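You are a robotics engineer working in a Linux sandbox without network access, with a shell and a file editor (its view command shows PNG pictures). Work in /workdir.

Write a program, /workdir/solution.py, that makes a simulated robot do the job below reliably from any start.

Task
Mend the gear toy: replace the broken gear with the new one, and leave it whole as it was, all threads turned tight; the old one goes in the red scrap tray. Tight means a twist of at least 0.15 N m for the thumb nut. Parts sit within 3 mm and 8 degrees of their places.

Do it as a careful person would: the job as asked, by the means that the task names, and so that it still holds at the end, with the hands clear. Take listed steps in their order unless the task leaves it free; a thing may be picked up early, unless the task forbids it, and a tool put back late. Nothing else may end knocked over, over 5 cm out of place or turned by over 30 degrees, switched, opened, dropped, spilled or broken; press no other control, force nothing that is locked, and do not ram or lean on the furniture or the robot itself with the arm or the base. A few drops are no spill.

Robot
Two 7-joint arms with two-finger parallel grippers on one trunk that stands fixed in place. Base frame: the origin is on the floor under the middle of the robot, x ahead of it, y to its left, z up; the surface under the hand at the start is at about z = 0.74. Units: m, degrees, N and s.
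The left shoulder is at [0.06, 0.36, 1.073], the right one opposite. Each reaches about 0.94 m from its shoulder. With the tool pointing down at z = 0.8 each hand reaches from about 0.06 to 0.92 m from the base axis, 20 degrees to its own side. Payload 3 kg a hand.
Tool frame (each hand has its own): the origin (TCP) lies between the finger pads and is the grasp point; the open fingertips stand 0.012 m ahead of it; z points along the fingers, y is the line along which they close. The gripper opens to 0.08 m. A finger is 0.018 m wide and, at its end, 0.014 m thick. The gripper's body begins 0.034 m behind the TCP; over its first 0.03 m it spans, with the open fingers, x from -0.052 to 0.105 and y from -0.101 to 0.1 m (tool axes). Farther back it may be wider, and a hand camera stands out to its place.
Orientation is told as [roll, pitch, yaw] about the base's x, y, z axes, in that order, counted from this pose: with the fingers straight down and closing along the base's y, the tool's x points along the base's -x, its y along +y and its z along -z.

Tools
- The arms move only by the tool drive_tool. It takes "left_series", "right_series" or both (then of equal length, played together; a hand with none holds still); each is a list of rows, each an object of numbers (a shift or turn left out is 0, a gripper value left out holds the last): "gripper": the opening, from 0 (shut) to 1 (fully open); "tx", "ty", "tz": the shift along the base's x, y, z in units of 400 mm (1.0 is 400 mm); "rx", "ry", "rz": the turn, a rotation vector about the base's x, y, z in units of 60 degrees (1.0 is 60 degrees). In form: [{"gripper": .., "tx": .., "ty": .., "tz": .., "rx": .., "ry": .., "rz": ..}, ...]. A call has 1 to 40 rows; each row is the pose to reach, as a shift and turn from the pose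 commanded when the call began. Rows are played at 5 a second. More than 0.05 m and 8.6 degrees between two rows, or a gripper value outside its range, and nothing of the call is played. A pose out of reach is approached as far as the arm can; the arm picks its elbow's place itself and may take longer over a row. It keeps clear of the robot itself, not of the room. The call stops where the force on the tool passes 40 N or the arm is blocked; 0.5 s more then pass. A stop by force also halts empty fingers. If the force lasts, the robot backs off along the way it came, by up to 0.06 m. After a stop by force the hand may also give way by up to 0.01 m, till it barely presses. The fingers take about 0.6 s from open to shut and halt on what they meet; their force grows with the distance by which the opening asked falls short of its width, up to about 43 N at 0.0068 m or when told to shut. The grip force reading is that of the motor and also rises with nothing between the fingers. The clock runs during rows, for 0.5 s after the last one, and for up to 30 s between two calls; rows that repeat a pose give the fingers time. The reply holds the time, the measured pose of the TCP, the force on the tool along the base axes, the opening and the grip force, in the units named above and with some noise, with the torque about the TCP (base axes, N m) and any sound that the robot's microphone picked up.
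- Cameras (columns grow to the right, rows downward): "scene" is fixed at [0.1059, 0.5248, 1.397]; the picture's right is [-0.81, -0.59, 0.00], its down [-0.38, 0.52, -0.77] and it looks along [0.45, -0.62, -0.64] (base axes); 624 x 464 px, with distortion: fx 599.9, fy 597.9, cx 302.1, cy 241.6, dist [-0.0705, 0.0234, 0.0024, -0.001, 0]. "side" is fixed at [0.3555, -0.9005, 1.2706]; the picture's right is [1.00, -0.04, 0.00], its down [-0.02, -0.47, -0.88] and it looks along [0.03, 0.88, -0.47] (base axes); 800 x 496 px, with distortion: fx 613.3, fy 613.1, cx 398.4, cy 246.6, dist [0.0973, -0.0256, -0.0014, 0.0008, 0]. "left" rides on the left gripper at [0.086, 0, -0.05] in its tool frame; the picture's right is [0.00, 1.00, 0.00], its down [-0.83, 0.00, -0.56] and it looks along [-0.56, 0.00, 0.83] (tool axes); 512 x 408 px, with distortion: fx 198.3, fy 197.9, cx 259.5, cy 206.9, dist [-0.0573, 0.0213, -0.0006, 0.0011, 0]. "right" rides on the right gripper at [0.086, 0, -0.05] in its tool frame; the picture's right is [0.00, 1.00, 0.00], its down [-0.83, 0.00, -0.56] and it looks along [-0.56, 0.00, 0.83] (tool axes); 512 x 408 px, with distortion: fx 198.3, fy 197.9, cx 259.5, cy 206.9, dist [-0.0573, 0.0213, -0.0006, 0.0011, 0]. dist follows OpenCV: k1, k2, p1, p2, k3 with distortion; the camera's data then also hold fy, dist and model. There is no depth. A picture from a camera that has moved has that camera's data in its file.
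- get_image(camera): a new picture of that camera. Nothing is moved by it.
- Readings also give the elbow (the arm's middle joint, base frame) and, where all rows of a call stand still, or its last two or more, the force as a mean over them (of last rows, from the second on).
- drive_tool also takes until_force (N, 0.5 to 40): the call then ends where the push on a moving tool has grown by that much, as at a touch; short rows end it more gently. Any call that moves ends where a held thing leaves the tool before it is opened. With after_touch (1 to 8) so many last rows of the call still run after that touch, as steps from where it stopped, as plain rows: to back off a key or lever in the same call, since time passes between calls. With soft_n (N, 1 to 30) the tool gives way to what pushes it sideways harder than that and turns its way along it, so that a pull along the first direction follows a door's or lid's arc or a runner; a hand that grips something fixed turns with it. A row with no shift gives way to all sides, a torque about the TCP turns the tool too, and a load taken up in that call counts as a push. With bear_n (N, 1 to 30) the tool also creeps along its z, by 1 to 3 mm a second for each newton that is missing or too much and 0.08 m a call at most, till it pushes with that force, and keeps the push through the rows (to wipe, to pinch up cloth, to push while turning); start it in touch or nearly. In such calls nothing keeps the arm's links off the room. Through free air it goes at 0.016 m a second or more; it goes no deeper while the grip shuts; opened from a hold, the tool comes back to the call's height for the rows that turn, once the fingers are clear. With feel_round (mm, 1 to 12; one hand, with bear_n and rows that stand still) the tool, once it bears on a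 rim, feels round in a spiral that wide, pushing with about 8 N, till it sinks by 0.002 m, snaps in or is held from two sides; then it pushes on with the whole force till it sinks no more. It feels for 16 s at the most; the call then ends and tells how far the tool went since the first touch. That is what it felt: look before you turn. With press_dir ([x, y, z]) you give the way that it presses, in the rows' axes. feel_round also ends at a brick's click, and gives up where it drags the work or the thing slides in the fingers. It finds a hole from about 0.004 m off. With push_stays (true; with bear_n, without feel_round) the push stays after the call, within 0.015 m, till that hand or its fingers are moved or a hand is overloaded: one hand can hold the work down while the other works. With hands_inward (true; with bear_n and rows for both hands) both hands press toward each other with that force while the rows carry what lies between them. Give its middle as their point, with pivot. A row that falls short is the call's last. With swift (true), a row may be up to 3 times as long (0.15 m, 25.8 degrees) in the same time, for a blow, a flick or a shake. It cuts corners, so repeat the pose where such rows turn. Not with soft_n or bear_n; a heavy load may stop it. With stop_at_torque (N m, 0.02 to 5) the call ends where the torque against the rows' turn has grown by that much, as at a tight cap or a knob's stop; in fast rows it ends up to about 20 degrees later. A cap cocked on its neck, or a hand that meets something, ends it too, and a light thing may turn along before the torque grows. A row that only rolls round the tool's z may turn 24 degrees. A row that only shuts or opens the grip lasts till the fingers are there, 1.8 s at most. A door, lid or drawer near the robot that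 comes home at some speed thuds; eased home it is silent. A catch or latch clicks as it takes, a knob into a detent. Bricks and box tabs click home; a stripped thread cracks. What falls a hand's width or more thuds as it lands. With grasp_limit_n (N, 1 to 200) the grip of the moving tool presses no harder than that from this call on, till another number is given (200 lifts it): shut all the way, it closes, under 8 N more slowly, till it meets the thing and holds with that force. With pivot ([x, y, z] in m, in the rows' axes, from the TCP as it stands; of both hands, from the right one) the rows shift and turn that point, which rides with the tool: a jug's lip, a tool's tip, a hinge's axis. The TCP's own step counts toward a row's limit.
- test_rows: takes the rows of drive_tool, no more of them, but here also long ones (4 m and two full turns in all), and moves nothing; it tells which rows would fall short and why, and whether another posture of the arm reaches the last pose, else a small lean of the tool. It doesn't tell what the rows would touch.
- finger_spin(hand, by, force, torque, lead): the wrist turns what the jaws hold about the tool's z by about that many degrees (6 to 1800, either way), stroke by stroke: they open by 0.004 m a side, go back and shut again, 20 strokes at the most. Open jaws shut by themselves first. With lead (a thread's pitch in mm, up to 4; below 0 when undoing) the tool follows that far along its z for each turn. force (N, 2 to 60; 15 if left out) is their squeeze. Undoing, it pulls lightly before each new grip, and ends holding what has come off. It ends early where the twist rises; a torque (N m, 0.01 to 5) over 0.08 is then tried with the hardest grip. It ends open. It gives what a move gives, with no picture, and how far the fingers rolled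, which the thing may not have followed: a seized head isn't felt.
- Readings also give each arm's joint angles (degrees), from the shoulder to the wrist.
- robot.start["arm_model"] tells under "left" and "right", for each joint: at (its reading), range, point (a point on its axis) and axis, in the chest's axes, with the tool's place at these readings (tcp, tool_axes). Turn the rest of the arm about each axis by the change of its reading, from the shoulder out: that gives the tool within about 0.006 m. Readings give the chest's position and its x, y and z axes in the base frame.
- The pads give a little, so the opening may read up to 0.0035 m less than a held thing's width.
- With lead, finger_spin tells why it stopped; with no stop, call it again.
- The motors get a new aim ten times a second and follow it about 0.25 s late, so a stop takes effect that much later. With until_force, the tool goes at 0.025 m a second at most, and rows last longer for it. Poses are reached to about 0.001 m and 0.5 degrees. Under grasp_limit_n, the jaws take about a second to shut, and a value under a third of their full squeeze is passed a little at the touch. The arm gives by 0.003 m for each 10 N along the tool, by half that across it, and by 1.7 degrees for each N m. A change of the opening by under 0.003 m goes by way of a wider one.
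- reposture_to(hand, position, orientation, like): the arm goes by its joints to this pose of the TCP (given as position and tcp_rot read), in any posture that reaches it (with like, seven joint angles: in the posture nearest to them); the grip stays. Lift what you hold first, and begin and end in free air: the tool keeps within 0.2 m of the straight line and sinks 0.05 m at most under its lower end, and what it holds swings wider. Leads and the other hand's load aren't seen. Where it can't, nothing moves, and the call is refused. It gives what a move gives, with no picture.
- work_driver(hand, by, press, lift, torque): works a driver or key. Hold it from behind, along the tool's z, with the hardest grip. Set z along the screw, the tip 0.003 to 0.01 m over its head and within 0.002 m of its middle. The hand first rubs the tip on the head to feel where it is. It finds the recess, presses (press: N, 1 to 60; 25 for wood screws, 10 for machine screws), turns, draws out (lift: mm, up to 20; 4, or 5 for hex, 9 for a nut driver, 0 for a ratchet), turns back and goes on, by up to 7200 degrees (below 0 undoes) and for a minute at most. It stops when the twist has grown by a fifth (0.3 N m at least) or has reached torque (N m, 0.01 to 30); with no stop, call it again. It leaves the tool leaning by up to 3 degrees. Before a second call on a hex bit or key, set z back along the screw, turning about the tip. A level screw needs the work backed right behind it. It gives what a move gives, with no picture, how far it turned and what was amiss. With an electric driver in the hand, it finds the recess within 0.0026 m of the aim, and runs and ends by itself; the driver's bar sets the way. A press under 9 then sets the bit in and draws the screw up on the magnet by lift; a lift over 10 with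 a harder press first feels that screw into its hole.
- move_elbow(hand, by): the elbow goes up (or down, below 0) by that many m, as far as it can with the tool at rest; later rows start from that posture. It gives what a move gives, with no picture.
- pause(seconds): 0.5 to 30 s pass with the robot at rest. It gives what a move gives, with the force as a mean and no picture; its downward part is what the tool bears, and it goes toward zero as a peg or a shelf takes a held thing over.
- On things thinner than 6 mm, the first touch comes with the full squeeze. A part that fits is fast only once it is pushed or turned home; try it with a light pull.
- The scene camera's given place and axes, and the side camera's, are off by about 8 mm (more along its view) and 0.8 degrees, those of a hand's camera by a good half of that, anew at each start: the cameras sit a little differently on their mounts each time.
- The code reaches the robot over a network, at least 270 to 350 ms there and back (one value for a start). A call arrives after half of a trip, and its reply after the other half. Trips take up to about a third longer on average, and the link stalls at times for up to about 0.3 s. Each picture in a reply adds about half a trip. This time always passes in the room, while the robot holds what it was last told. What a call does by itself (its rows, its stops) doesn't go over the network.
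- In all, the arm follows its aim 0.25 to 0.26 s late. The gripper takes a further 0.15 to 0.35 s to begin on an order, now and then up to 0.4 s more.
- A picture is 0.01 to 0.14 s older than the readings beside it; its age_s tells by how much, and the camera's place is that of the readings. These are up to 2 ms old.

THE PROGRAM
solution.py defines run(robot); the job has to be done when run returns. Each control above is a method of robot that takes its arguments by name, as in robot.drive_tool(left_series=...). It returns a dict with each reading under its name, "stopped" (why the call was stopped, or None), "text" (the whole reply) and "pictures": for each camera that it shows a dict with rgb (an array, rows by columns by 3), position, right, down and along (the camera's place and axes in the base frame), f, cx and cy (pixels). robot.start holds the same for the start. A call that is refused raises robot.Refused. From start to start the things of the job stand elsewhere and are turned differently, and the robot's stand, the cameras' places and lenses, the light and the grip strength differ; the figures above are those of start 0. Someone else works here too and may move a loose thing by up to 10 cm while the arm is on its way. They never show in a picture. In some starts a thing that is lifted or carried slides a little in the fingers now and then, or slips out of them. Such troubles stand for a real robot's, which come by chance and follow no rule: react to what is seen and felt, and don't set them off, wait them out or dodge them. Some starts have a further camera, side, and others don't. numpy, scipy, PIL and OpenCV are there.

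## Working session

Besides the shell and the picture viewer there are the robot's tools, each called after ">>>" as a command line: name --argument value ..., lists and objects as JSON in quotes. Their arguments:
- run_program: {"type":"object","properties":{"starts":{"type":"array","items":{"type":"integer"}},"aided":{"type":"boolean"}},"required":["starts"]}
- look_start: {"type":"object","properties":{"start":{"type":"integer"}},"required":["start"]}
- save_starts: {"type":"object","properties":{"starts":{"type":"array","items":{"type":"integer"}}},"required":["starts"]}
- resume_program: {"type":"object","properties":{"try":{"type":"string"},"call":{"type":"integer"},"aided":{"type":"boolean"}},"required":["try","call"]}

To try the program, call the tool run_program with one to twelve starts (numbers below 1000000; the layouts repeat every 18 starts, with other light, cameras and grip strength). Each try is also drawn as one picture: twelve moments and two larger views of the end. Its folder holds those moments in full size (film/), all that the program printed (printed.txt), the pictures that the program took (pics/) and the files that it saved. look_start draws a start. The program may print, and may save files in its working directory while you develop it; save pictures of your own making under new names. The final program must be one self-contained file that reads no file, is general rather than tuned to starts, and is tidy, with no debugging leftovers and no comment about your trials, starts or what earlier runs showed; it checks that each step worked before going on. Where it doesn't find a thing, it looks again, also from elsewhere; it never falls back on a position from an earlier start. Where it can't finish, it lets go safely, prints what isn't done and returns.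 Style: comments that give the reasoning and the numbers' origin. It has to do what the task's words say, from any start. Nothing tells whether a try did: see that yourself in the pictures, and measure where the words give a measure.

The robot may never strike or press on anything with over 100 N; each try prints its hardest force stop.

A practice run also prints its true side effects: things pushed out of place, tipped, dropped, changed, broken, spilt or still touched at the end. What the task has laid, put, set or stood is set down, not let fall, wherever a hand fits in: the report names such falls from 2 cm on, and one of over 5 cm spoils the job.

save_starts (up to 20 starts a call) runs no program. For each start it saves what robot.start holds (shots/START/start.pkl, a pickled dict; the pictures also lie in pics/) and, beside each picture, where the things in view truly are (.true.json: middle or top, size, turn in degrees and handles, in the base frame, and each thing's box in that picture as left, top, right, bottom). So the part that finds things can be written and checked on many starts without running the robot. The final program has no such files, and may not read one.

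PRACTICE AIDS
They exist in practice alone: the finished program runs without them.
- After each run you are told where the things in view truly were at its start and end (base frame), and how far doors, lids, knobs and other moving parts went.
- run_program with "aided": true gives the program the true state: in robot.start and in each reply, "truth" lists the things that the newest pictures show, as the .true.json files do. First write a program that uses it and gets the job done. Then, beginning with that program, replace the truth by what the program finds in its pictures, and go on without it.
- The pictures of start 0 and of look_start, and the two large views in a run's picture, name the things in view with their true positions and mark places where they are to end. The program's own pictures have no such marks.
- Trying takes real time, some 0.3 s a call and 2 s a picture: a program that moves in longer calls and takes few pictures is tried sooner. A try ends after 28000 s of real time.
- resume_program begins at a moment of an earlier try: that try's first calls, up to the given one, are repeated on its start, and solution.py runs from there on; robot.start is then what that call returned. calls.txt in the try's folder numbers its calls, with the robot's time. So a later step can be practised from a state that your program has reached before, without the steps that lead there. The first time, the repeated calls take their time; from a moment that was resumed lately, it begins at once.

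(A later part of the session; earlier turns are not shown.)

```bash
cd /workdir && ls dev/src && wc -l dev/src/*.py && cat dev/src/p7_job.py
```

```text
p1_geometry.py
p2_shapes.py
p3_vision.py
p4_hand.py
p5_room.py
p6_bench.py
p7_job.py
  110 dev/src/p1_geometry.py
  103 dev/src/p2_shapes.py
  388 dev/src/p3_vision.py
  234 dev/src/p4_hand.py
  168 dev/src/p5_room.py
  549 dev/src/p6_bench.py
  385 dev/src/p7_job.py
 1937 total
# ---------------------------------------------------------------------------
# The job. Each step goes on from wherever its part is, so it can be tried again.
# ---------------------------------------------------------------------------

TRIES = 8
PITCH = 1 * MM  # of the M6 studs
THREAD = 6 * MM  # a nut has six turns to run from the thread's start to the cover
NEARLY_DOWN = 1.5 * MM  # by count of turns or by eye, a nut's height is known to about 1 mm
STROKE = 2 * Hand.WRIST_ROOM
NUT_OPENING = 0.033  # wider fingers would catch on the cover's ribs as the wrist turns back


class Job(Bench):
    def steps(self):
        """What there is to do, in the order of the leaflet: first backwards, then forwards."""
        steps = [("find the things", self.survey)]
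        steps += [(f"pull off the {part.name}", self.pull_off, part)
                  for part in (self.flower, self.crank)]
        steps += [("unscrew a thumb nut", self.unscrew, nut) for nut in self.nuts[::-1]]
        steps += [("lift off the cover", self.uncover),
                  ("put the broken gear in the tray", self.scrap),
                  ("fit the new gear", self.fit_gear),
                  ("put the cover back", self.fit_cover)]
        steps += [("screw a thumb nut tight", self.screw_on, nut) for nut in self.nuts]
        steps += [(f"push the {part.name} home", self.push_on, part)
                  for part in (self.crank, self.flower)]
        return steps + [("look the toy over", self.look_over)]

    def attempt(self, step, *arguments):
        """Do a step; after a trouble, lift the hands, look for what is missing and try again."""
        for tries in range(1, TRIES + 1):
            try:
                if tries > 1:
                    self.clear_hands()
                self.unwind()
                while self.lost:
                    self.find(self.lost[0])
                    del self.lost[0]
                return step(*arguments)
            except Trouble as trouble:
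                if tries == TRIES:
                    raise
                print(f"Trying again: {trouble}.")
                if isinstance(trouble, Missing) and trouble.thing not in self.lost:
                    self.lost.append(trouble.thing)

    def let_go(self):
        """Set down what the hands hold and move them clear."""
        self.clear_hands()
        for part in self.parts:
            if isinstance(part.carrier, Hand):
                self.park(part)
        self.withdraw()

    # Taking the toy apart

    def pulling(self, part):
        """For pulling off the crank or flower: the puller, and in the toy's frame both tools.

        Their catches hold more than the toy weighs, so the other hand presses on the other
        shaft, 84 mm away. The hands only fit side by side when they lean apart.
        """
        end = np.sign(part.seat[0, 3])
        puller = self.hands[int(end * self.toy.pose[1, 0] < 0)]
        # The leaning fingertips bear on the crank's hub, or on the cover astride the bare shaft.
        # On the hub there is room to lean away from the robot too, which parts the forearms.
        height, asides = (0.0925, (28, 24, 20)) if part is self.flower else (0.060, (0,))
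        obstacles, choices = self.obstacles(but=self.toy), []
        for lean, aside in itertools.product((32, 30, 28, 26), asides):
            press = (shift(-end * 0.042, 0, height) @ turn(x=-aside * np.sign(self.toy.pose[0, 1]))
                     @ tool_pose((0, 0, 0), 90 - 90 * end, lean))
            cost = self.awkwardness(self.other(puller), self.toy.pose @ press, 0, obstacles)
            choices.append((cost - 3 * lean - 0.4 * aside, lean, press))
        _, lean, press = cheapest(choices)
        yaw = 0 if part is self.crank else 180 - heading(part.seat)
        grip = part.seat @ part.grip_pose(yaw, 50 - lean)
        if part is self.flower:
            grip = raised(grip, 2.5 * MM)  # the leaning pads' corners have to clear the petals
        return puller, grip, press

    def pull_off(self, part):
        if part.carrier is self.toy:
            puller, _, press = self.pulling(part)
            holder = self.other(puller)
            opening = 0 if part is self.flower else 0.015
            self.come_to(holder, self.toy, tool_pose((press[0, 3], 0, 0.14), tool_yaw(press)), 0.08)
            press = self.toy.pose @ press
            self.travel(holder, raised(press, 0.04), opening)
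            holder.approach(raised(press, 0.005))
            if not holder.push_down(0.011, 3):
                raise Missing(self.toy)
            holder.bear([row()] * 5, 20, push_stays=True)

            self.travel(puller, raised(self.toy.pose @ self.pulling(part)[1], HOVER), part.opening,
                        beside=True)
            self.refine(puller.look(), self.toy, (2, 2, 0, 0, 0, 1))
            puller.approach(self.toy.pose @ self.pulling(part)[1])
            part.carrier, part.local = puller, self.take(puller, part, 200)
            # The holder's load may stop the pull just as the catch lets go; a light one follows.
            if puller.rise(0.035, 0.005) and puller.rise(0.03, 0.005, until_force=3):
                part.carrier, part.local = self.toy, part.seat
                raise Trouble(f"the {part.name} doesn't come off")
            # The hands part before the holder rises, or they would come too near each other.
            outwards = self.toy.pose[:3, 0] * np.sign(part.seat[0, 3])
            puller.glide(shift(*0.03 * outwards) @ puller.pose)
            holder.glide(raised(backed(holder.pose, 0.04), 0.03))
        # The flower mustn't stand where the hands go next.
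        tools = self.pulling(self.crank)[1:] if part is self.flower else ()
        self.park(part, [carried(self.toy.pose @ tool, hand_skin(36)) for tool in tools])

    def over_stud(self, nut):
        """Where the TCP turns a nut. It grips a loose one fully, and a seated one by its top."""
        return carried(self.toy.pose @ nut.seat, (0, 0, nut.grip + THREAD))

    def across(self, hand, nut, off):
        """The tool's pose at a nut, closing this many degrees off the toy's width."""
        poses = [tool_pose(self.over_stud(nut), heading(self.toy.pose) + off + flip)
                 for flip in (0, 180)]
        return min(poses, key=lambda pose: abs(hand.wrist(pose)))

    def reach_nut(self, nut):
        """Put a hand round a nut on its stud and see how far up it stands; gives the hand."""
        def cost(hand):
            pose = self.across(hand, nut, -25)
            return hand.strain(pose) + hand.strain(raised(pose, HOVER)) + apart(hand.pose, pose)

        hand = min(self.hands, key=cost)
        hover = raised(self.across(hand, nut, -25), HOVER)
        view = self.come_to(hand, self.toy, inverse(self.toy.pose) @ hover, NUT_OPENING)
        seat = self.toy.pose @ nut.seat
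        share, pose = likeliest(
            settle([view], nut.shape, raised(seat, height), (0.7, 0.7, 3, 0, 0, 0))
            for height in (0, THREAD / 2, THREAD))
        if share < SEEN:
            raise Missing(nut)
        height = min(pose[2, 3] - seat[2, 3], THREAD)
        nut.local = raised(nut.seat, height * (height > NEARLY_DOWN))
        hand.approach(self.across(hand, nut, -25))
        return hand

    def wrench(self, hand, nut, angle, enough=np.inf):
        """Turn a seated nut with the hardest grip; tells whether its twist rose to enough.

        The fingers go 5 mm deeper for it, where they keep clear of the cover's ribs only across
        the toy. They also bear down, with about 15 N, or the toy would turn on the mat.
        """
        way = np.sign(angle)
        start = self.across(hand, nut, -way * 25)
        hand.follow(hand.route(start, hand.pose[2, 3], 0), NUT_OPENING)
        hand.approach(raised(start, -0.005))
        self.take(hand, nut, 200)
        hand.drive([row((0, 0, -1.25 * MM * k)) for k in (1, 2, 3, 4)])
        # The torque jitters while the wrist turns, so it is read at rest, as a mean of three.
        twists = [0, 0, 0]
        while len(twists) - 3 < abs(angle) / 4 and np.mean(twists[-3:]) < enough:
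            hand.drive([row(swing=(0, 0, way * 4))])
            twists.append(-way * hand.read("ft_torque")[2])
        hand.drive([row(opening=NUT_OPENING)])
        hand.glide(tool_pose(place(start), tool_yaw(hand.pose)))
        return np.mean(twists[-3:]) >= enough

    def wind_back(self, hand, nut, way):
        """Open and turn the wrist to where a stroke begins; way is 1 to undo and -1 to do up."""
        point = self.over_stud(nut)
        start = tool_pose(point, hand.yaw_at(point, -way * hand.sign * Hand.WRIST_ROOM))
        angle = hand.sign * (hand.wrist(start) - hand.wrist(hand.pose))
        count = int(abs(angle) / Hand.ROLL) + 1
        step = (0, 0, point[2] - hand.pose[2, 3])
        if hand.drive([row(opening=NUT_OPENING), row(step)]
                      + [row(step, (0, 0, angle * (k + 1) / count)) for k in range(count)]):
            raise Trouble("a finger caught on the toy")
        if apart(hand.pose, start) > 1.2 * MM:
            hand.approach(start)

    def stroke(self, hand, nut, way, **options):
        """Turn a nut as far as the wrist goes; gives why the turn was stopped, or None.

        The grip is too light to drag the toy round, and the hand follows the thread.
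        """
        def height_after(angle):
            return np.clip(self.gap(nut) + way * PITCH * angle / 360, 0, THREAD)

        self.wind_back(hand, nut, way)
        before = hand.wrist(hand.pose)
        rows = [row((0, 0, height_after(angle) - self.gap(nut)), (0, 0, way * angle))
                for angle in [*np.linspace(0, STROKE, 13)[1:], STROKE]]
        stopped = hand.drive([row(opening=0)] + rows, grasp_limit_n=12, **options)
        if abs(hand.width - nut.width) > 0.003:
            raise Trouble("the thumb nut isn't between the fingers")
        nut.local = raised(nut.seat, height_after(abs(hand.wrist(hand.pose) - before)))
        return stopped

    def run_off(self, nut):
        """Loosen a nut, turn it off its thread and lift it."""
        hand = self.reach_nut(nut)
        if self.gap(nut) < NEARLY_DOWN:
            self.wrench(hand, nut, 48)
        for _ in range(12):
            self.stroke(hand, nut, 1)
            if self.gap(nut) > THREAD - 0.1 * MM:
                # A light pull tells whether it is off the thread.
                rest = hand.pose
                local = inverse(rest) @ nut.pose
                if not hand.rise(0.012, 0.002, until_force=2):
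                    nut.carrier, nut.local = hand, shift(y=-local[1, 3]) @ local
                    return
                hand.glide(rest)
        raise Trouble("the thumb nut doesn't come off")

    def unscrew(self, nut):
        if nut.carrier is self.toy:
            self.run_off(nut)
        self.park(nut)

    def uncover(self):
        cover = self.cover
        if cover.carrier is self.toy:
            # It is too long to turn far, so the grip has to suit a place on the mat.
            cost, *choice = cheapest(
                (hand.strain(cover.pose @ grip) + self.effort(hand, hand.pose, cover.pose @ grip)
                 + self.parking(hand, cover, grip)[0], hand, grip)
                for hand in self.hands for grip in map(cover.grip_pose, cover.grip_turns)
                if np.isfinite(hand.strain(cover.pose @ grip)))
            if np.isinf(cost):
                raise self.no_room(cover)
            self.lift(choice[0], cover, choice[1])
        self.park(cover)

    def scrap(self):
        gear = self.old_gear
        off_middle = np.abs(place(inverse(self.tray.pose) @ gear.pose))
        if not isinstance(gear.carrier, Hand) and (off_middle < [0.04, 0.03, 0.02]).all():
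            gear.put(gear.pose, self.tray)
            return
        hand, target = self.pick_up_for(gear, [self.tray.pose @ level((0, 0, 0.004), angle)
                                               for angle in range(0, 360, 30)])
        inside = inverse(self.tray.pose) @ target
        self.come_to(hand, self.tray, raised(inside @ inverse(gear.local), HOVER))
        self.set_down(hand, gear, self.tray.pose @ inside, self.tray)

    # Putting it together

    def bring(self, part, angles=(0,), aside=0):
        """Hold a part over its seat, turned by the easiest of the angles; gives the hand.

        The hand looks at the toy from there, or from this far aside if the part is in the way.
        """
        hand, target = self.pick_up_for(part, [spun(self.toy.pose @ part.seat, angle)
                                               for angle in angles])
        part.seat, grip = inverse(self.toy.pose) @ target, inverse(part.local)
        hovers = [shift(y=side * aside) @ raised(part.seat @ grip, part.entry + 0.025)
                  for side in (-1, 1)]
        obstacles = self.obstacles()
        hover = min(hovers, key=lambda pose: self.effort(hand, hand.pose, self.toy.pose @ pose)
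                    + self.awkwardness(hand, self.toy.pose @ pose, part.opening, obstacles))
        return hand, self.come_to(hand, self.toy, hover)

    def gap(self, part):
        """How far a held part is above its seat."""
        return part.pose[2, 3] - (self.toy.pose @ part.seat)[2, 3]

    def lower_on(self, hand, part, force, rest=0):
        """Lower a part on its shafts until it is rest above its seat; feel round if it jams."""
        goal = self.toy.pose @ part.seat @ inverse(part.local)
        hand.glide(raised(goal, part.entry + 0.02))
        hand.approach(raised(goal, part.entry + 0.004))
        hand.push_down(self.gap(part) - rest + 0.004, force)
        # A hole drops on from about 1 mm off; a part that misses stands at least 4 mm too high.
        for radius in (1.5 * MM, 2.7 * MM):
            if self.gap(part) < rest + 2.5 * MM:
                return
            if part is self.new_gear and self.gap(part) < 0.008:
                # It is on its pin, but tooth stands on tooth.
                hand.bear([row(swing=(0, 0, angle))
                           for angle in (2, 4, 6, 8, 4, 0, -2, -4, -6, -8, -4, 0)], 5)
            else:
                hand.circle(radius)
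            hand.push_down(max(self.gap(part) - rest, 0) + 0.004, force)
        # A part that won't lift off again is on, and has only slid in the fingers.
        if self.gap(part) >= rest + 2.5 * MM and not hand.rise(
                part.entry + 0.01 - self.gap(part), 0.003, until_force=3):
            self.park(part)
            raise Trouble(f"the {part.name} didn't go on")

    def leave(self, hand, part):
        """Let go of a seated part, and see where the toy is after that."""
        part.carrier, part.local = self.toy, part.seat
        hand.open(part.opening)
        hand.rise(HOVER)
        view = hand.look()
        self.measure(view, self.toy)
        return view

    def fit_gear(self):
        gear = self.new_gear
        if gear.carrier is self.toy:
            return  # a closer look has shown that it is in its place after all
        hand, view = self.bring(gear, np.arange(16) * 22.5)
        # Teeth mesh when 16 times its turn and 12 times a neighbour's add up to half a tooth.
        for small in self.small_gears:
            self.refine(view, small, (0.5, 0.5, 0, 0, 0, 10))
        phase = np.angle(sum(np.exp(1j * np.radians(180 - 12 * heading(small.local)))
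                             for small in self.small_gears), deg=True) / 16
        gear.seat = spun(gear.seat, wrap(phase - heading(gear.seat), 22.5))
        self.lower_on(hand, gear, 6)
        if not self.refine(self.leave(hand, gear), gear, (0.5, 0.5, 0, 0, 0, 10)):
            raise Missing(gear)
        # Its neighbours may have turned. The crank and the flower each point along a tooth.
        for part in (self.crank, self.flower):
            meshed = (180 - 16 * heading(gear.local)) / 12
            part.seat = spun(part.seat, wrap(meshed - heading(part.seat), 30))

    def fit_cover(self):
        hand, _ = self.bring(self.cover, aside=0.08)
        self.lower_on(hand, self.cover, 5)
        self.leave(hand, self.cover)

    def screw_on(self, nut):
        if nut.carrier is self.toy:
            hand = self.reach_nut(nut)  # an earlier attempt has left it somewhere on its thread
        else:
            hand, _ = self.bring(nut, range(0, 360, 30))
            self.lower_on(hand, nut, 3, THREAD)
            nut.carrier, nut.local = self.toy, raised(nut.seat, THREAD)
        for _ in range(13):
            # Running free, the nut takes about 0.01 N m.
            if self.stroke(hand, nut, -1, stop_at_torque=0.07) and self.gap(nut) < NEARLY_DOWN:
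                hand.open(NUT_OPENING)
                # 0.15 N m is asked for; the fingers slip over the lobes from about 0.3.
                if any(self.wrench(hand, nut, -72, twist) for twist in (0.26, 0.23, 0.2)):
                    nut.local = nut.seat
                    hand.rise(HOVER)
                    return
        self.clear_hands()
        self.run_off(nut)  # it hasn't caught the thread well, and has to be set on anew
        raise Trouble("the thumb nut didn't get tight")

    def push_on(self, part):
        """Set the crank or flower lightly on its shaft, push it over its catch and tug at it."""
        again = part.carrier is self.toy
        for hand in self.hands:
            hand.snapped = False
        if again:
            hand, grip = self.best_grip(part)
            self.reach_for(hand, part, grip, 200)
        else:
            hand, _ = self.bring(part)
            hand.shut(200)
            self.lower_on(hand, part, 4, 0.004)
        part.carrier, part.local = self.toy, part.seat
        # The catch takes at about 10 N and has 1.3 mm of play; 2 N is half the toy's weight.
        hand.push_down(0.025, 18)
        if not hand.snapped:
            hand.push_down(0.025, 25)
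        holds = hand.rise(0.005, 0.001, until_force=2)
        hand.push_down(0.01, 8)
        self.leave(hand, part)
        # Held askew, a part may jam short of its catch; a fresh grip on the shaft is straight.
        if not (holds and (hand.snapped or again)):
            raise Trouble(f"the {part.name} isn't fast")

    def look_over(self):
        """See from above that the toy stands whole, and move the hands clear."""
        hand = self.nearest_hand(place(self.toy.pose))
        point = hand.within_reach(carried(self.toy.pose, (0, 0, 0.15)))
        above = tool_pose(point, hand.yaw_at(point, -Hand.WRIST_MIDDLE))
        self.come_to(hand, self.toy, inverse(self.toy.pose) @ above, 0.08)
        self.withdraw()


def run(robot):
    job = Job(robot)
    steps = job.steps()
    for index, (_, *step) in enumerate(steps):
        try:
            job.attempt(*step)
        except Exception as trouble:  # whatever it is, the hands mustn't stay on the toy
            undone = "; ".join(name for name, *_ in steps[index:])
            print(f"Giving up: {trouble}. Not done: {undone}.")
            try:
                job.let_go()
            except Trouble as further:
                print(f"The hands may not be clear: {further}.")
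            return
    print("The toy is mended, and the broken gear is in the scrap tray.")
```

```bash
cd /workdir && cat dev/src/p4_hand.py
```

```text
# ---------------------------------------------------------------------------
# Moving one hand.
# ---------------------------------------------------------------------------

class Trouble(Exception):
    """A step didn't work; the message says why."""


class Missing(Trouble):
    """A thing isn't where it was thought to be."""

    def __init__(self, thing):
        super().__init__(f"the {thing.name} isn't where it was")
        self.thing = thing


def row(step=(0, 0, 0), swing=(0, 0, 0), opening=None):
    """One row of drive_tool, in its units of 0.4 m, 60 degrees and the full 0.08 m opening."""
    values = dict(zip(("tx", "ty", "tz", "rx", "ry", "rz"),
                      np.r_[np.divide(step, 0.4), np.divide(swing, 60)].tolist()))
    return values if opening is None else dict(values, gripper=min(opening / 0.08, 1.0))


class Hand:
    STEP, SWING, ROLL = 0.042, 8.0, 23.5  # a little under what a row may shift, turn and roll
    HUB = 0.207  # from the TCP back to where the wrist's axes meet
    WRIST_MIDDLE, WRIST_ROOM = -45, 141  # the last joint, kept 23 degrees off both its ends

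    def __init__(self, robot, side, readings):
        self.robot, self.side, self.readings = robot, side, readings
        self.sign = 1 if side == "left" else -1
        self.shoulder = np.array([0.06, 0.36 * self.sign])
        # How the camera sits and its colour cast; both are measured at the start of the job.
        self.mount, self.cast = inverse(self.pose) @ camera_of(robot.start["pictures"][side]), None
        self.squeezing = False
        self.snapped = False  # whether a catch was heard to take while this hand moved
        self.failed = []  # poses that the hand couldn't get to
        self.stuck = False

    def read(self, name):
        return self.readings[f"{self.side}_{name}"]

    @property
    def pose(self):
        pose = shift(*self.read("position"))
        pose[:3, :3] = Rotation.from_euler("xyz", self.read("tcp_rot"), degrees=True).as_matrix()
        return pose @ FINGERS_DOWN

    @property
    def width(self):
        return self.read("grip_width")

    @property
    def wound_up(self):
        """Picking its own posture, the arm may drift to its first joint's stop at 164 degrees."""
        return self.stuck or abs(self.read("joint angles")[0]) > 110

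    def look(self):
        picture = self.robot.get_image(camera=self.side)["pictures"][self.side]
        return View(picture, place(self.pose), self.mount, self.width, self.cast)

    def polar(self, point):
        """A point's distance and direction from the shoulder, seen from above."""
        x, y = np.asarray(point)[:2] - self.shoulder
        return float(np.hypot(x, y)), float(np.degrees(np.arctan2(y, x)))

    def point_at(self, radius, direction, height):
        angle = np.radians(direction)
        return np.r_[self.shoulder + radius * np.array([np.cos(angle), np.sin(angle)]), height]

    def within_reach(self, point):
        radius, direction = self.polar(point)
        return self.point_at(np.clip(radius, 0.35, 0.72), direction, point[2])

    def wrist(self, pose):
        """The last joint's angle off its middle, with the elbow above the line to the hand."""
        return wrap(self.sign * (tool_yaw(pose) - self.polar(place(pose))[1]) - self.WRIST_MIDDLE)

    def yaw_at(self, point, wrist):
        return self.polar(point)[1] + self.sign * (wrist + self.WRIST_MIDDLE)

    def strain(self, pose):
        """From 0 for an easy pose to infinity for one that the arm can't take.

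        The arm is taken to stand in the vertical plane through its shoulder and its wrist.
        The lengths of its links and the stop of its sixth joint are those of its arm_model.
        """
        hub = place(backed(pose, self.HUB))
        radius, direction = self.polar(hub)
        across = np.linalg.norm(hub[:2] - self.shoulder * [1, -1])  # to the other arm's root
        outwards, sideways, down = (turn(z=-direction) @ pose)[:3, 2] * [1, 1, -1]
        lean = np.arctan2(outwards, down)
        ahead, up = radius - 0.088 * np.cos(lean), hub[2] - 0.088 * np.sin(lean) - 1.073
        span = np.hypot(ahead, up)
        if not 0.218 < span < 0.705 or abs(self.wrist(pose)) > self.WRIST_ROOM + 1 or across < 0.28:
            return np.inf
        droop = np.arccos((0.393 ** 2 + span ** 2 - 0.327 ** 2) / (2 * 0.393 * span))
        sixth = 77.8 + np.degrees(np.arctan2(up, ahead) - droop - lean)
        if sixth < -30:
            return np.inf
        return ((max(0.3 - span, 0) / 0.05) ** 2 + (max(span - 0.54, 0) / 0.12) ** 2
                + (max(-10 - sixth, 0) / 12) ** 2 + (sideways / 0.5) ** 4
                + (max(0.42 - across, 0) / 0.06) ** 2
                + 30 * sum(alike(pose, failed, 0.06, 10) for failed in self.failed))

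    def drive(self, rows, **options):
        """Play rows; gives why they were stopped, or None."""
        try:
            reply = self.robot.drive_tool(**{f"{self.side}_series": rows}, **options)
        except self.robot.Refused as refusal:
            raise Trouble(f"the {self.side} arm refused a move: {refusal}") from refusal
        self.readings.update(reply)
        self.snapped |= "snap" in reply["text"]
        if "gripper" in rows[0]:
            self.squeezing = "grasp_limit_n" in options
        if "left the tool" in (reply["stopped"] or ""):
            raise Trouble(f"something slipped out of the {self.side} hand")
        return reply["stopped"]

    def route(self, goal, height, turn_at, step=STEP, fineness=1):
        """Legs of poses: up to a height, round the shoulder to over the goal and down to it.

        The hand turns on the spot, at the share turn_at of the way, and never through the
        wrist's stop. It stands upright for a long turn, as a plain roll may be three times as fast.
        """
        def state(pose):
            lean = inverse(level(place(pose), tool_yaw(pose))) @ pose @ FINGERS_DOWN
            return np.r_[self.polar(place(pose)), pose[2, 3], self.wrist(pose),
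                         turn_between(np.eye(4), lean)]

        def pose_of(values):
            point = self.point_at(*values[:3])
            return level(point, self.yaw_at(point, values[3])) @ turn(*values[4:]) @ FINGERS_DOWN

        first, last = state(self.pose), state(goal)
        spot = np.r_[first[:2] + turn_at * (last[:2] - first[:2]), height]
        lean = last[4:] * (abs(last[3] - first[3]) < 50)
        if np.linalg.norm(first[4:]) < 1:
            lean = first[4:]
        corners = [first, np.r_[first[:2], height, first[3:]], np.r_[spot, first[3], lean],
                   np.r_[spot, last[3], lean], np.r_[spot, last[3:]],
                   np.r_[last[:2], height, last[3:]], last]
        legs = []
        for start, end in zip(corners, corners[1:]):
            change = np.abs(end - start)
            length = np.linalg.norm([change[0], np.radians(change[1]) * max(start[0], end[0]),
                                     change[2]])
            count = max(length / step, (change[1] + np.linalg.norm(change[4:])) / self.SWING,
                        change[3] / (self.ROLL if np.linalg.norm(start[4:]) < 1 else self.SWING))
            steps = int(np.ceil(count * fineness - 1e-6))
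            legs.append([pose_of(start + (end - start) * (k + 1) / steps) for k in range(steps)])
        return legs

    def follow(self, legs, opening=None):
        """Go along a route, with a still row after each long leg, as the arm cuts corners."""
        poses = [pose for leg in legs for pose in leg + leg[1:][-1:]]
        start, rows = self.pose, []
        for pose, following in zip(poses, poses[1:] + [None]):
            rows.append(row(place(pose) - place(start), turn_between(start, pose), opening))
            # A rotation vector flips at half a turn, so a call ends before that.
            if (following is None or len(rows) == 40
                    or np.linalg.norm(turn_between(start, following)) > 155):
                stopped = self.drive(rows)
                if stopped:
                    raise Trouble(f"the {self.side} hand was {stopped}")
                start, rows = pose, []
        if not alike(self.pose, start, 0.012, 6):
            self.failed.append(start)
            self.stuck = True
            raise Trouble(f"the {self.side} hand didn't get where it was sent")

    def go_home(self):
        """Go back by the joints to the pose and posture of the start, which is in free air."""
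        position, orientation, like = (list(self.robot.start[f"{self.side}_{name}"])
                                       for name in ("position", "tcp_rot", "joint angles"))
        self.stuck = False
        try:
            self.readings.update(self.robot.reposture_to(hand=self.side, position=position,
                                                         orientation=orientation, like=like))
        except self.robot.Refused as refusal:
            print(f"The {self.side} arm stays as it is: {refusal}")

    def glide(self, goal, step=STEP, **options):
        """Go straight to a pose nearby; gives why it was stopped, or None."""
        way, swing = place(goal) - place(self.pose), turn_between(self.pose, goal)
        count = int(max(np.linalg.norm(way) / step, np.linalg.norm(swing) / self.SWING)) + 1
        shares = [(k + 1) / count for k in range(count)] + [1]
        return self.drive([row(way * share, swing * share) for share in shares], **options)

    def rise(self, height, step=0.02, **options):
        return self.glide(raised(self.pose, height), step, **options)

    def approach(self, goal):
        """Come to a pose along the fingers.

        Friction leaves each move up to 1 mm off, so the last stretch is taken in short moves
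        that each correct the one before.
        """
        for distance in (0.008, 0.003, 0, 0):
            left = place(inverse(goal) @ self.pose)
            if np.linalg.norm(left) < 0.45 * MM:
                break
            if -left[2] > distance - 2 * MM or distance == 0:
                stopped = self.glide(backed(goal, distance), 0.005, until_force=6)
                if stopped and np.linalg.norm(place(self.pose) - place(goal)) < 1.5 * MM:
                    break  # fingertips that reach down to the mat may just touch it
                if stopped:
                    self.failed.append(goal)
                    self.back_off(0.03)
                    raise Trouble(f"the {self.side} hand met something on its way down")

    def back_off(self, distance):
        self.glide(backed(self.pose, distance), 0.02)

    def push_down(self, depth, force):
        """Go down slowly by this much at the most; tells whether the force was met."""
        return bool(self.rise(-depth, 0.002, until_force=force))

    def bear(self, rows, force, **options):
        """Play rows while pressing down with a force."""
        self.drive(rows, bear_n=force, press_dir=[0, 0, -1], **options)

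    def circle(self, radius):
        """Press down lightly and slide out to a circle, once round it and back to the middle."""
        self.bear([row(carried(turn(z=45 * k), (radius * min(k / 3, 1, (16 - k) / 3), 0, 0)))
                   for k in range(1, 17)], 5)

    def open(self, opening):
        self.drive([row(opening=opening)])

    def shut(self, force):
        self.drive([row(opening=0), row()], grasp_limit_n=force)
```

```bash
cd /workdir && cat dev/src/p6_bench.py | sed -n 1,300p
```

```text
# ---------------------------------------------------------------------------
# The work bench: keeping track of the things, and handling any one of them.
# ---------------------------------------------------------------------------

# With this share of its outline on clear edges a thing counts as seen, and as surely seen.
SEEN, SURE = 0.25, 0.5
HOVER = 0.045  # from this far behind its grip, a thing shows whole in front of the fingers
CARRY_FORCE = 25  # N; some fifty times the weight of any part
# The crank's handle may tip it over, by 43 degrees. It can be fitted from there by fingers that
# lean 18 degrees less; this is their pose in the frame of the standing crank.
TIPPED_GRIP = shift(0.016, 0, 0.025) @ turn(y=43 - 18) @ FINGERS_DOWN


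def cheapest(choices):
    """Of tuples that begin with a cost, the one with the least."""
    return min(choices, key=lambda choice: choice[0], default=(np.inf,))


def likeliest(choices):
    """Of tuples that begin with a score, the one with the highest."""
    return max(choices, key=lambda choice: choice[0])


class Bench:
    def __init__(self, robot):
        readings = dict(robot.start)
        self.hands = [Hand(robot, side, readings) for side in ("left", "right")]
        self.table = None
        self.toy = Thing("toy", BASE, 360)
        self.tray = Thing("scrap tray", TRAY, 180)
        # The seats' headings are first guesses; they are measured on the toy.
        self.flower = Part("flower wheel", FLOWER, 72, level((0.042, 0, 0.048), 15), 11, 39.5)
        self.crank = Part("crank", CRANK, 360, level((-0.042, 0, 0.048), 15), 11, 19.5, False)
        self.crank.lean_limit = 18 + 5
        self.nuts = [Part("thumb nut", NUT, 0, shift(x, 0, 0.045), 11, 15.5)
                     for x in (-0.084, 0.084)]
        self.cover = Part("cover", COVER, 180, shift(z=0.041), 18, 13.5, False)
        self.old_gear, self.new_gear = (
            Part(name, big_gear(colour), 22.5, shift(z=0.019), 14, 20.5)
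            for name, colour in (("broken gear", "cream"), ("new gear", "orange")))
        self.small_gears = [Part(name, small_gear(colour), 30, level((x, 0, 0.019), 15))
                            for name, colour, x in (("crank gear", "red", -0.042),
                                                    ("flower gear", "blue", 0.042))]
        self.parts = [*self.small_gears, self.old_gear, self.cover, *self.nuts,
                      self.crank, self.flower]
        for part in self.parts:
            part.carrier, part.local = self.toy, part.seat
        self.parts.append(self.new_gear)
        self.lost = []  # things that have to be looked for before the work goes on

    def things(self, but=None):
        """All whose place is known, but for one thing and what rides on it."""
        return [thing for thing in [self.toy, self.tray, *self.parts]
                if thing.local is not None and but not in (thing, thing.carrier or thing)
                and (thing.carrier is not self.toy or self.toy.local is not None)]

    def held_by(self, hand):
        return next((part for part in self.parts if part.carrier is hand), None)

    def other(self, hand):
        return self.hands[hand is self.hands[0]]

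    def nearest_hand(self, point):
        """The hand that has a point most nearly in the middle of its reach; a free one first."""
        return min(self.hands,
                   key=lambda hand: abs(hand.polar(point)[0] - 0.5) + bool(self.held_by(hand)))

    # Looking

    def looks(self, thing):
        """A thing's shape, with the parts on it that help to place it and those that hide it."""
        marks = [*self.nuts, self.crank, self.flower]
        if self.cover.carrier is not self.toy:
            marks += self.small_gears
        shape = thing.shape_at(np.eye(4) if thing.local is None else thing.pose)
        for part in self.parts:
            if part.carrier is thing:
                shape += moved(part.shape, part.local, part in marks)
        for part in self.parts:
            if isinstance(part.carrier, Hand) and part is not thing and thing.local is not None:
                shape += moved(part.shape, inverse(thing.pose) @ part.pose, False)
        return shape

    def in_the_way(self, thing=None):
        """The solids of the other things; for a part, which may lie on them, only those like it."""
        mistaken = [None] + [colour for colour, _ in thing.shape] if thing in self.parts else None
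        return [solid for other in self.things(but=thing)
                for colour, solids in moved(other.shape, other.pose)
                if not mistaken or colour in mistaken for solid in solids]

    def sightings(self, views, thing, area, height=MAT):
        """Where in an area a level thing may stand, as (share of outline, pose, colour match)."""
        shape = self.looks(thing)
        found = []
        for match, guess in likely_poses(views, shape, height, thing.period or 10, area,
                                         self.in_the_way(thing)):
            if thing.local is not None:
                # Of the headings that look alike, the one nearest to the last is taken.
                change = heading(guess) - heading(thing.pose)
                period = 180 if thing is self.toy else thing.period or 1
                guess = spun(guess, wrap(change, period) - change)
            if match > 0.12:
                share, pose = likeliest(settle([view], shape, guess, thing.sliding)
                                        for view in views)
                found.append((share, pose if share >= SEEN else guess, match))
        return found

    def measure(self, view, thing):
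        """Correct a thing's pose by a picture from nearby; tells whether it was seen."""
        if tilt(thing.pose) > 1:
            return self.refine(view, thing, (2, 2, 2, 0, 0, 0))
        fits = [settle([view], self.looks(thing), thing.pose, thing.sliding)]
        if fits[0][0] < SURE or apart(fits[0][1], thing.pose) > 4 * MM:
            fits += self.sightings([view], thing, cells_near(thing.pose, 0.11), thing.pose[2, 3])
        # One side of a thing may pass for another, so a place far off has to fit clearly better.
        share, pose = max(fits, key=lambda found: found[0] + 0.2 * (
            found[0] >= SEEN and apart(found[1], thing.pose) < 4 * MM))[:2]
        # A part that fits poorly and isn't where it should be has probably tipped over.
        doubtful = thing in self.parts and apart(pose, thing.pose) > 5 * MM
        if share < (SURE if doubtful else SEEN):
            return False
        thing.put(pose, thing.carrier)
        return True

    def refine(self, view, thing, spread):
        """Correct by a picture the pose of a thing that can only have moved a little."""
        share, pose = settle([view], self.looks(thing), thing.pose, spread)
        if share >= SEEN:
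            thing.put(pose, thing.carrier)
        return share >= SEEN

    def views_round(self, point):
        """Pictures of a point from three sides, as far as there is room for the hand."""
        hand, obstacles = self.nearest_hand(point), self.obstacles()
        radius, direction = hand.polar(point)
        views = []
        for wrist in np.array([115, 0, -115]) * (np.sign(hand.wrist(hand.pose)) or 1):
            poses = [tool_pose(stand, hand.yaw_at(stand, wrist)) for stand in
                     (hand.point_at(radius + off, direction, MAT + 0.115)
                      for off in (0, -0.03, 0.03, -0.06, 0.06, -0.1, 0.1))]
            cost, pose = cheapest((self.awkwardness(hand, pose, 0.08, obstacles) + 0.5 * k, pose)
                                  for k, pose in enumerate(poses))
            if cost < 9:
                self.travel(hand, pose, 0.08)
                views.append(hand.look())
        return views

    def lie_of(self, views, part, near):
        """How a part lies near a pose, any way up, as (share of outline, pose)."""
        # A part that fits nearly as well standing as tipped is taken to stand.
        fits = [(0, near)]
        for height in (MAT, TABLE):
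            for _, guess, _ in self.sightings(views, part, cells_near(near, 0.06), height):
                share, pose = settle(views, part.shape, guess, part.sliding)
                fits.append((1.15 * share, pose))
        guesses = tumbled_poses(views, part.shape, part.period, place(near), self.in_the_way(part))
        for guess in guesses + [likeliest(fits)[1]]:
            share, pose = settle(views, part.shape_at(guess), guess, part.tumbling)
            if carried(pose, part.skin)[:, 2].min() > TABLE - 3 * MM:
                fits.append((share, pose))
        return likeliest(fits)

    def examine(self, part, near):
        """Look closely for a part near a pose; tells whether it was found."""
        views = self.views_round(place(near))
        share, pose = self.lie_of(views, part, near) if len(views) > 1 else (0, near)
        if share < SEEN:
            return False
        # A part belongs to the toy if it is in its seat, and a nut as long as it is on its stud.
        x, y, z = np.abs(place(inverse(self.toy.pose @ part.seat) @ pose))
        if max(x, y, z - part.entry * (part in self.nuts)) < 3 * MM and tilt(pose) < 10:
            part.carrier, part.local = self.toy, part.seat
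        else:
            part.put(pose)
        return True

    def overview(self, hand, point):
        """A picture from high up, leaning so that the camera looks nearly straight down."""
        point = hand.within_reach((*point[:2], 1.02))
        self.travel(hand, tool_pose(point, 0, -15), None if self.held_by(hand) else 0.08)
        return hand.look()

    def overviews(self):
        """Pictures of all the table in reach; a picture spans 0.8 m across and 0.6 m ahead."""
        for x, left, right in ((0.42, 0.16, -0.32), (0.54, 0.05, -0.45), (0.4, 0.35, -0.15)):
            yield [self.overview(hand, (x, y)) for hand, y in zip(self.hands, (left, right))]

    def recognise(self, views, thing):
        """Look for a thing all over the table, the likeliest place first; tells if it was found."""
        def promise(sighting):
            share, pose, match = sighting
            return share + match - (0 if thing.local is None else 2 * apart(pose, thing.pose))

        area = self.table.area if self.table else np.ones(CELLS.shape[:2], bool)
        tried = []
        for share, pose, match in sorted(self.sightings(views, thing, area), key=promise)[::-1]:
            if thing not in self.parts:
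                if share + match > 0.5:
                    thing.put(pose)
                    return True
            elif all(apart(pose, other) > 0.04 for other in tried):
                if self.examine(thing, pose):
                    return True
                tried.append(pose)
        return False

    def find(self, thing):
        """Look from above where a thing was last, and then everywhere."""
        if thing.local is not None:
            last = place(thing.pose)
            if self.recognise([self.overview(self.nearest_hand(last), last)], thing):
                return
        if not any(self.recognise(views, thing) for views in self.overviews()):
            raise Trouble(f"the {thing.name} is nowhere to be seen")

    def survey(self):
        """Find the toy, set the cameras right on it, and then find the mat and the other things."""
        views = next((views for views in self.overviews() if self.recognise(views, self.toy)), None)
        if not views:
            raise Trouble("the toy is nowhere to be seen")
        closer = [view for hand, overview in zip(self.hands[::-1], views[::-1])
                  for view in self.calibrate(hand, overview)]
        for thing in (self.tray, self.new_gear):
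            self.table = Table(views + closer, self.toy.pose, self.in_the_way())
            if not self.recognise(views, thing):
                self.find(thing)
        self.table = Table(views + closer, self.toy.pose, self.in_the_way())

    def calibrate(self, hand, overview):
        """Find how the hand's camera sits, from pictures of the toy at three turns of the wrist.

        The overview's other place tells a turn of the camera from one of the toy.
        """
        views = []
        for wrist, along, height in ((0, 0, 0.19), (-115, -0.04, 0.15), (115, 0.04, 0.14)):
            point = hand.within_reach(carried(self.toy.pose, (along, 0, height)))
            self.travel(hand, tool_pose(point, hand.yaw_at(point, wrist)), 0.08)
            views.append(hand.look())
        hand.cast = np.median([view.cast for view in views], axis=0)
        for view in views + [overview]:
            view.balance(hand.cast)
        pose, _ = fit(views, self.looks(self.toy), self.toy.pose,
                      reaches=(20, 14, 10, 7, 5, 4, 3), calibrate=True)
        for part in (self.crank, self.flower):
            turned, _ = fit(views, part.shape, pose @ part.seat, (0, 0, 0, 0, 0, 30))
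            part.local = part.seat = inverse(pose) @ turned
        shape = self.looks(self.toy)
        if min(fit([view], shape, pose, (0.1, 0.1, 0, 0, 0, 0), (2,))[1] for view in views) < SEEN:
            raise Missing(self.toy)
        overview.mount = views[0].mount
        earlier, share = fit([overview], shape, pose)
        unmoved = share >= SEEN and apart(earlier, pose) < 0.008
        pose, _ = fit(views + [overview] * unmoved, shape, pose, reaches=(5, 3, 2, 2),
                      calibrate=True)
        hand.mount = views[0].mount
        self.toy.put(pose)
        return views

    def dropped(self, hand):
        """The part that has fallen out of a hand's fingers, if one has."""
        part = self.held_by(hand)
        if not part or hand.width > part.width / 2:
            return None
        part.put(level((*place(part.pose)[:2], MAT), heading(part.pose)))
        return part

    def check_hold(self, hand, view):
        """Make sure that the hand still has its part, and see how it sits in the fingers."""
        part = self.held_by(hand)
        if self.dropped(hand):
            raise Missing(part)
        # Between flat pads a part can only slide along them and swing about the closing line.
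        # The cover's ends are too far off to tell how it has slid lengthwise.
        spread = (0 if part is self.cover else 1, 0.3, 1, 0.3, 2, 2)
        shape = moved(part.shape, part.local)
        share, tool = settle([view], shape, view.tool, spread)
        if share < SURE:
            moves = [shift(z=slide * MM) @ turn(y=swing)
                     for slide in (-4, 4, 8, 12, 16) for swing in (-24, -12, 0, 12, 24)]
            slid = likeliest(settle([view], shape, view.tool @ move, spread) for move in moves
                             if len(part.between(inverse(move @ part.local))))
            share, tool = slid if slid[0] > share + 0.2 else (share, tool)
        if share >= SEEN:
            part.local = inverse(view.tool) @ tool @ part.local

    # Getting about

    def obstacles(self, but=None, more=()):
        points = [carried(thing.pose, thing.skin) for thing in self.things(but)
                  if not isinstance(thing.carrier, Hand)]
        around_mat = self.table.others if self.table else np.zeros((0, 3))
        return cKDTree(np.vstack([around_mat, *points, *more]))

    def make_room(self, hand, goal):
        """Swing the other arm outwards if the way of the hand or its wrist leads near it."""
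        other = self.other(hand)
        way = np.vstack([np.linspace(place(backed(hand.pose, back)), place(backed(goal, back)), 8)
                         for back in (0, Hand.HUB)])[:, :2]
        if np.linalg.norm(way - place(other.pose)[:2], axis=1).min() > 0.36:
            return
```

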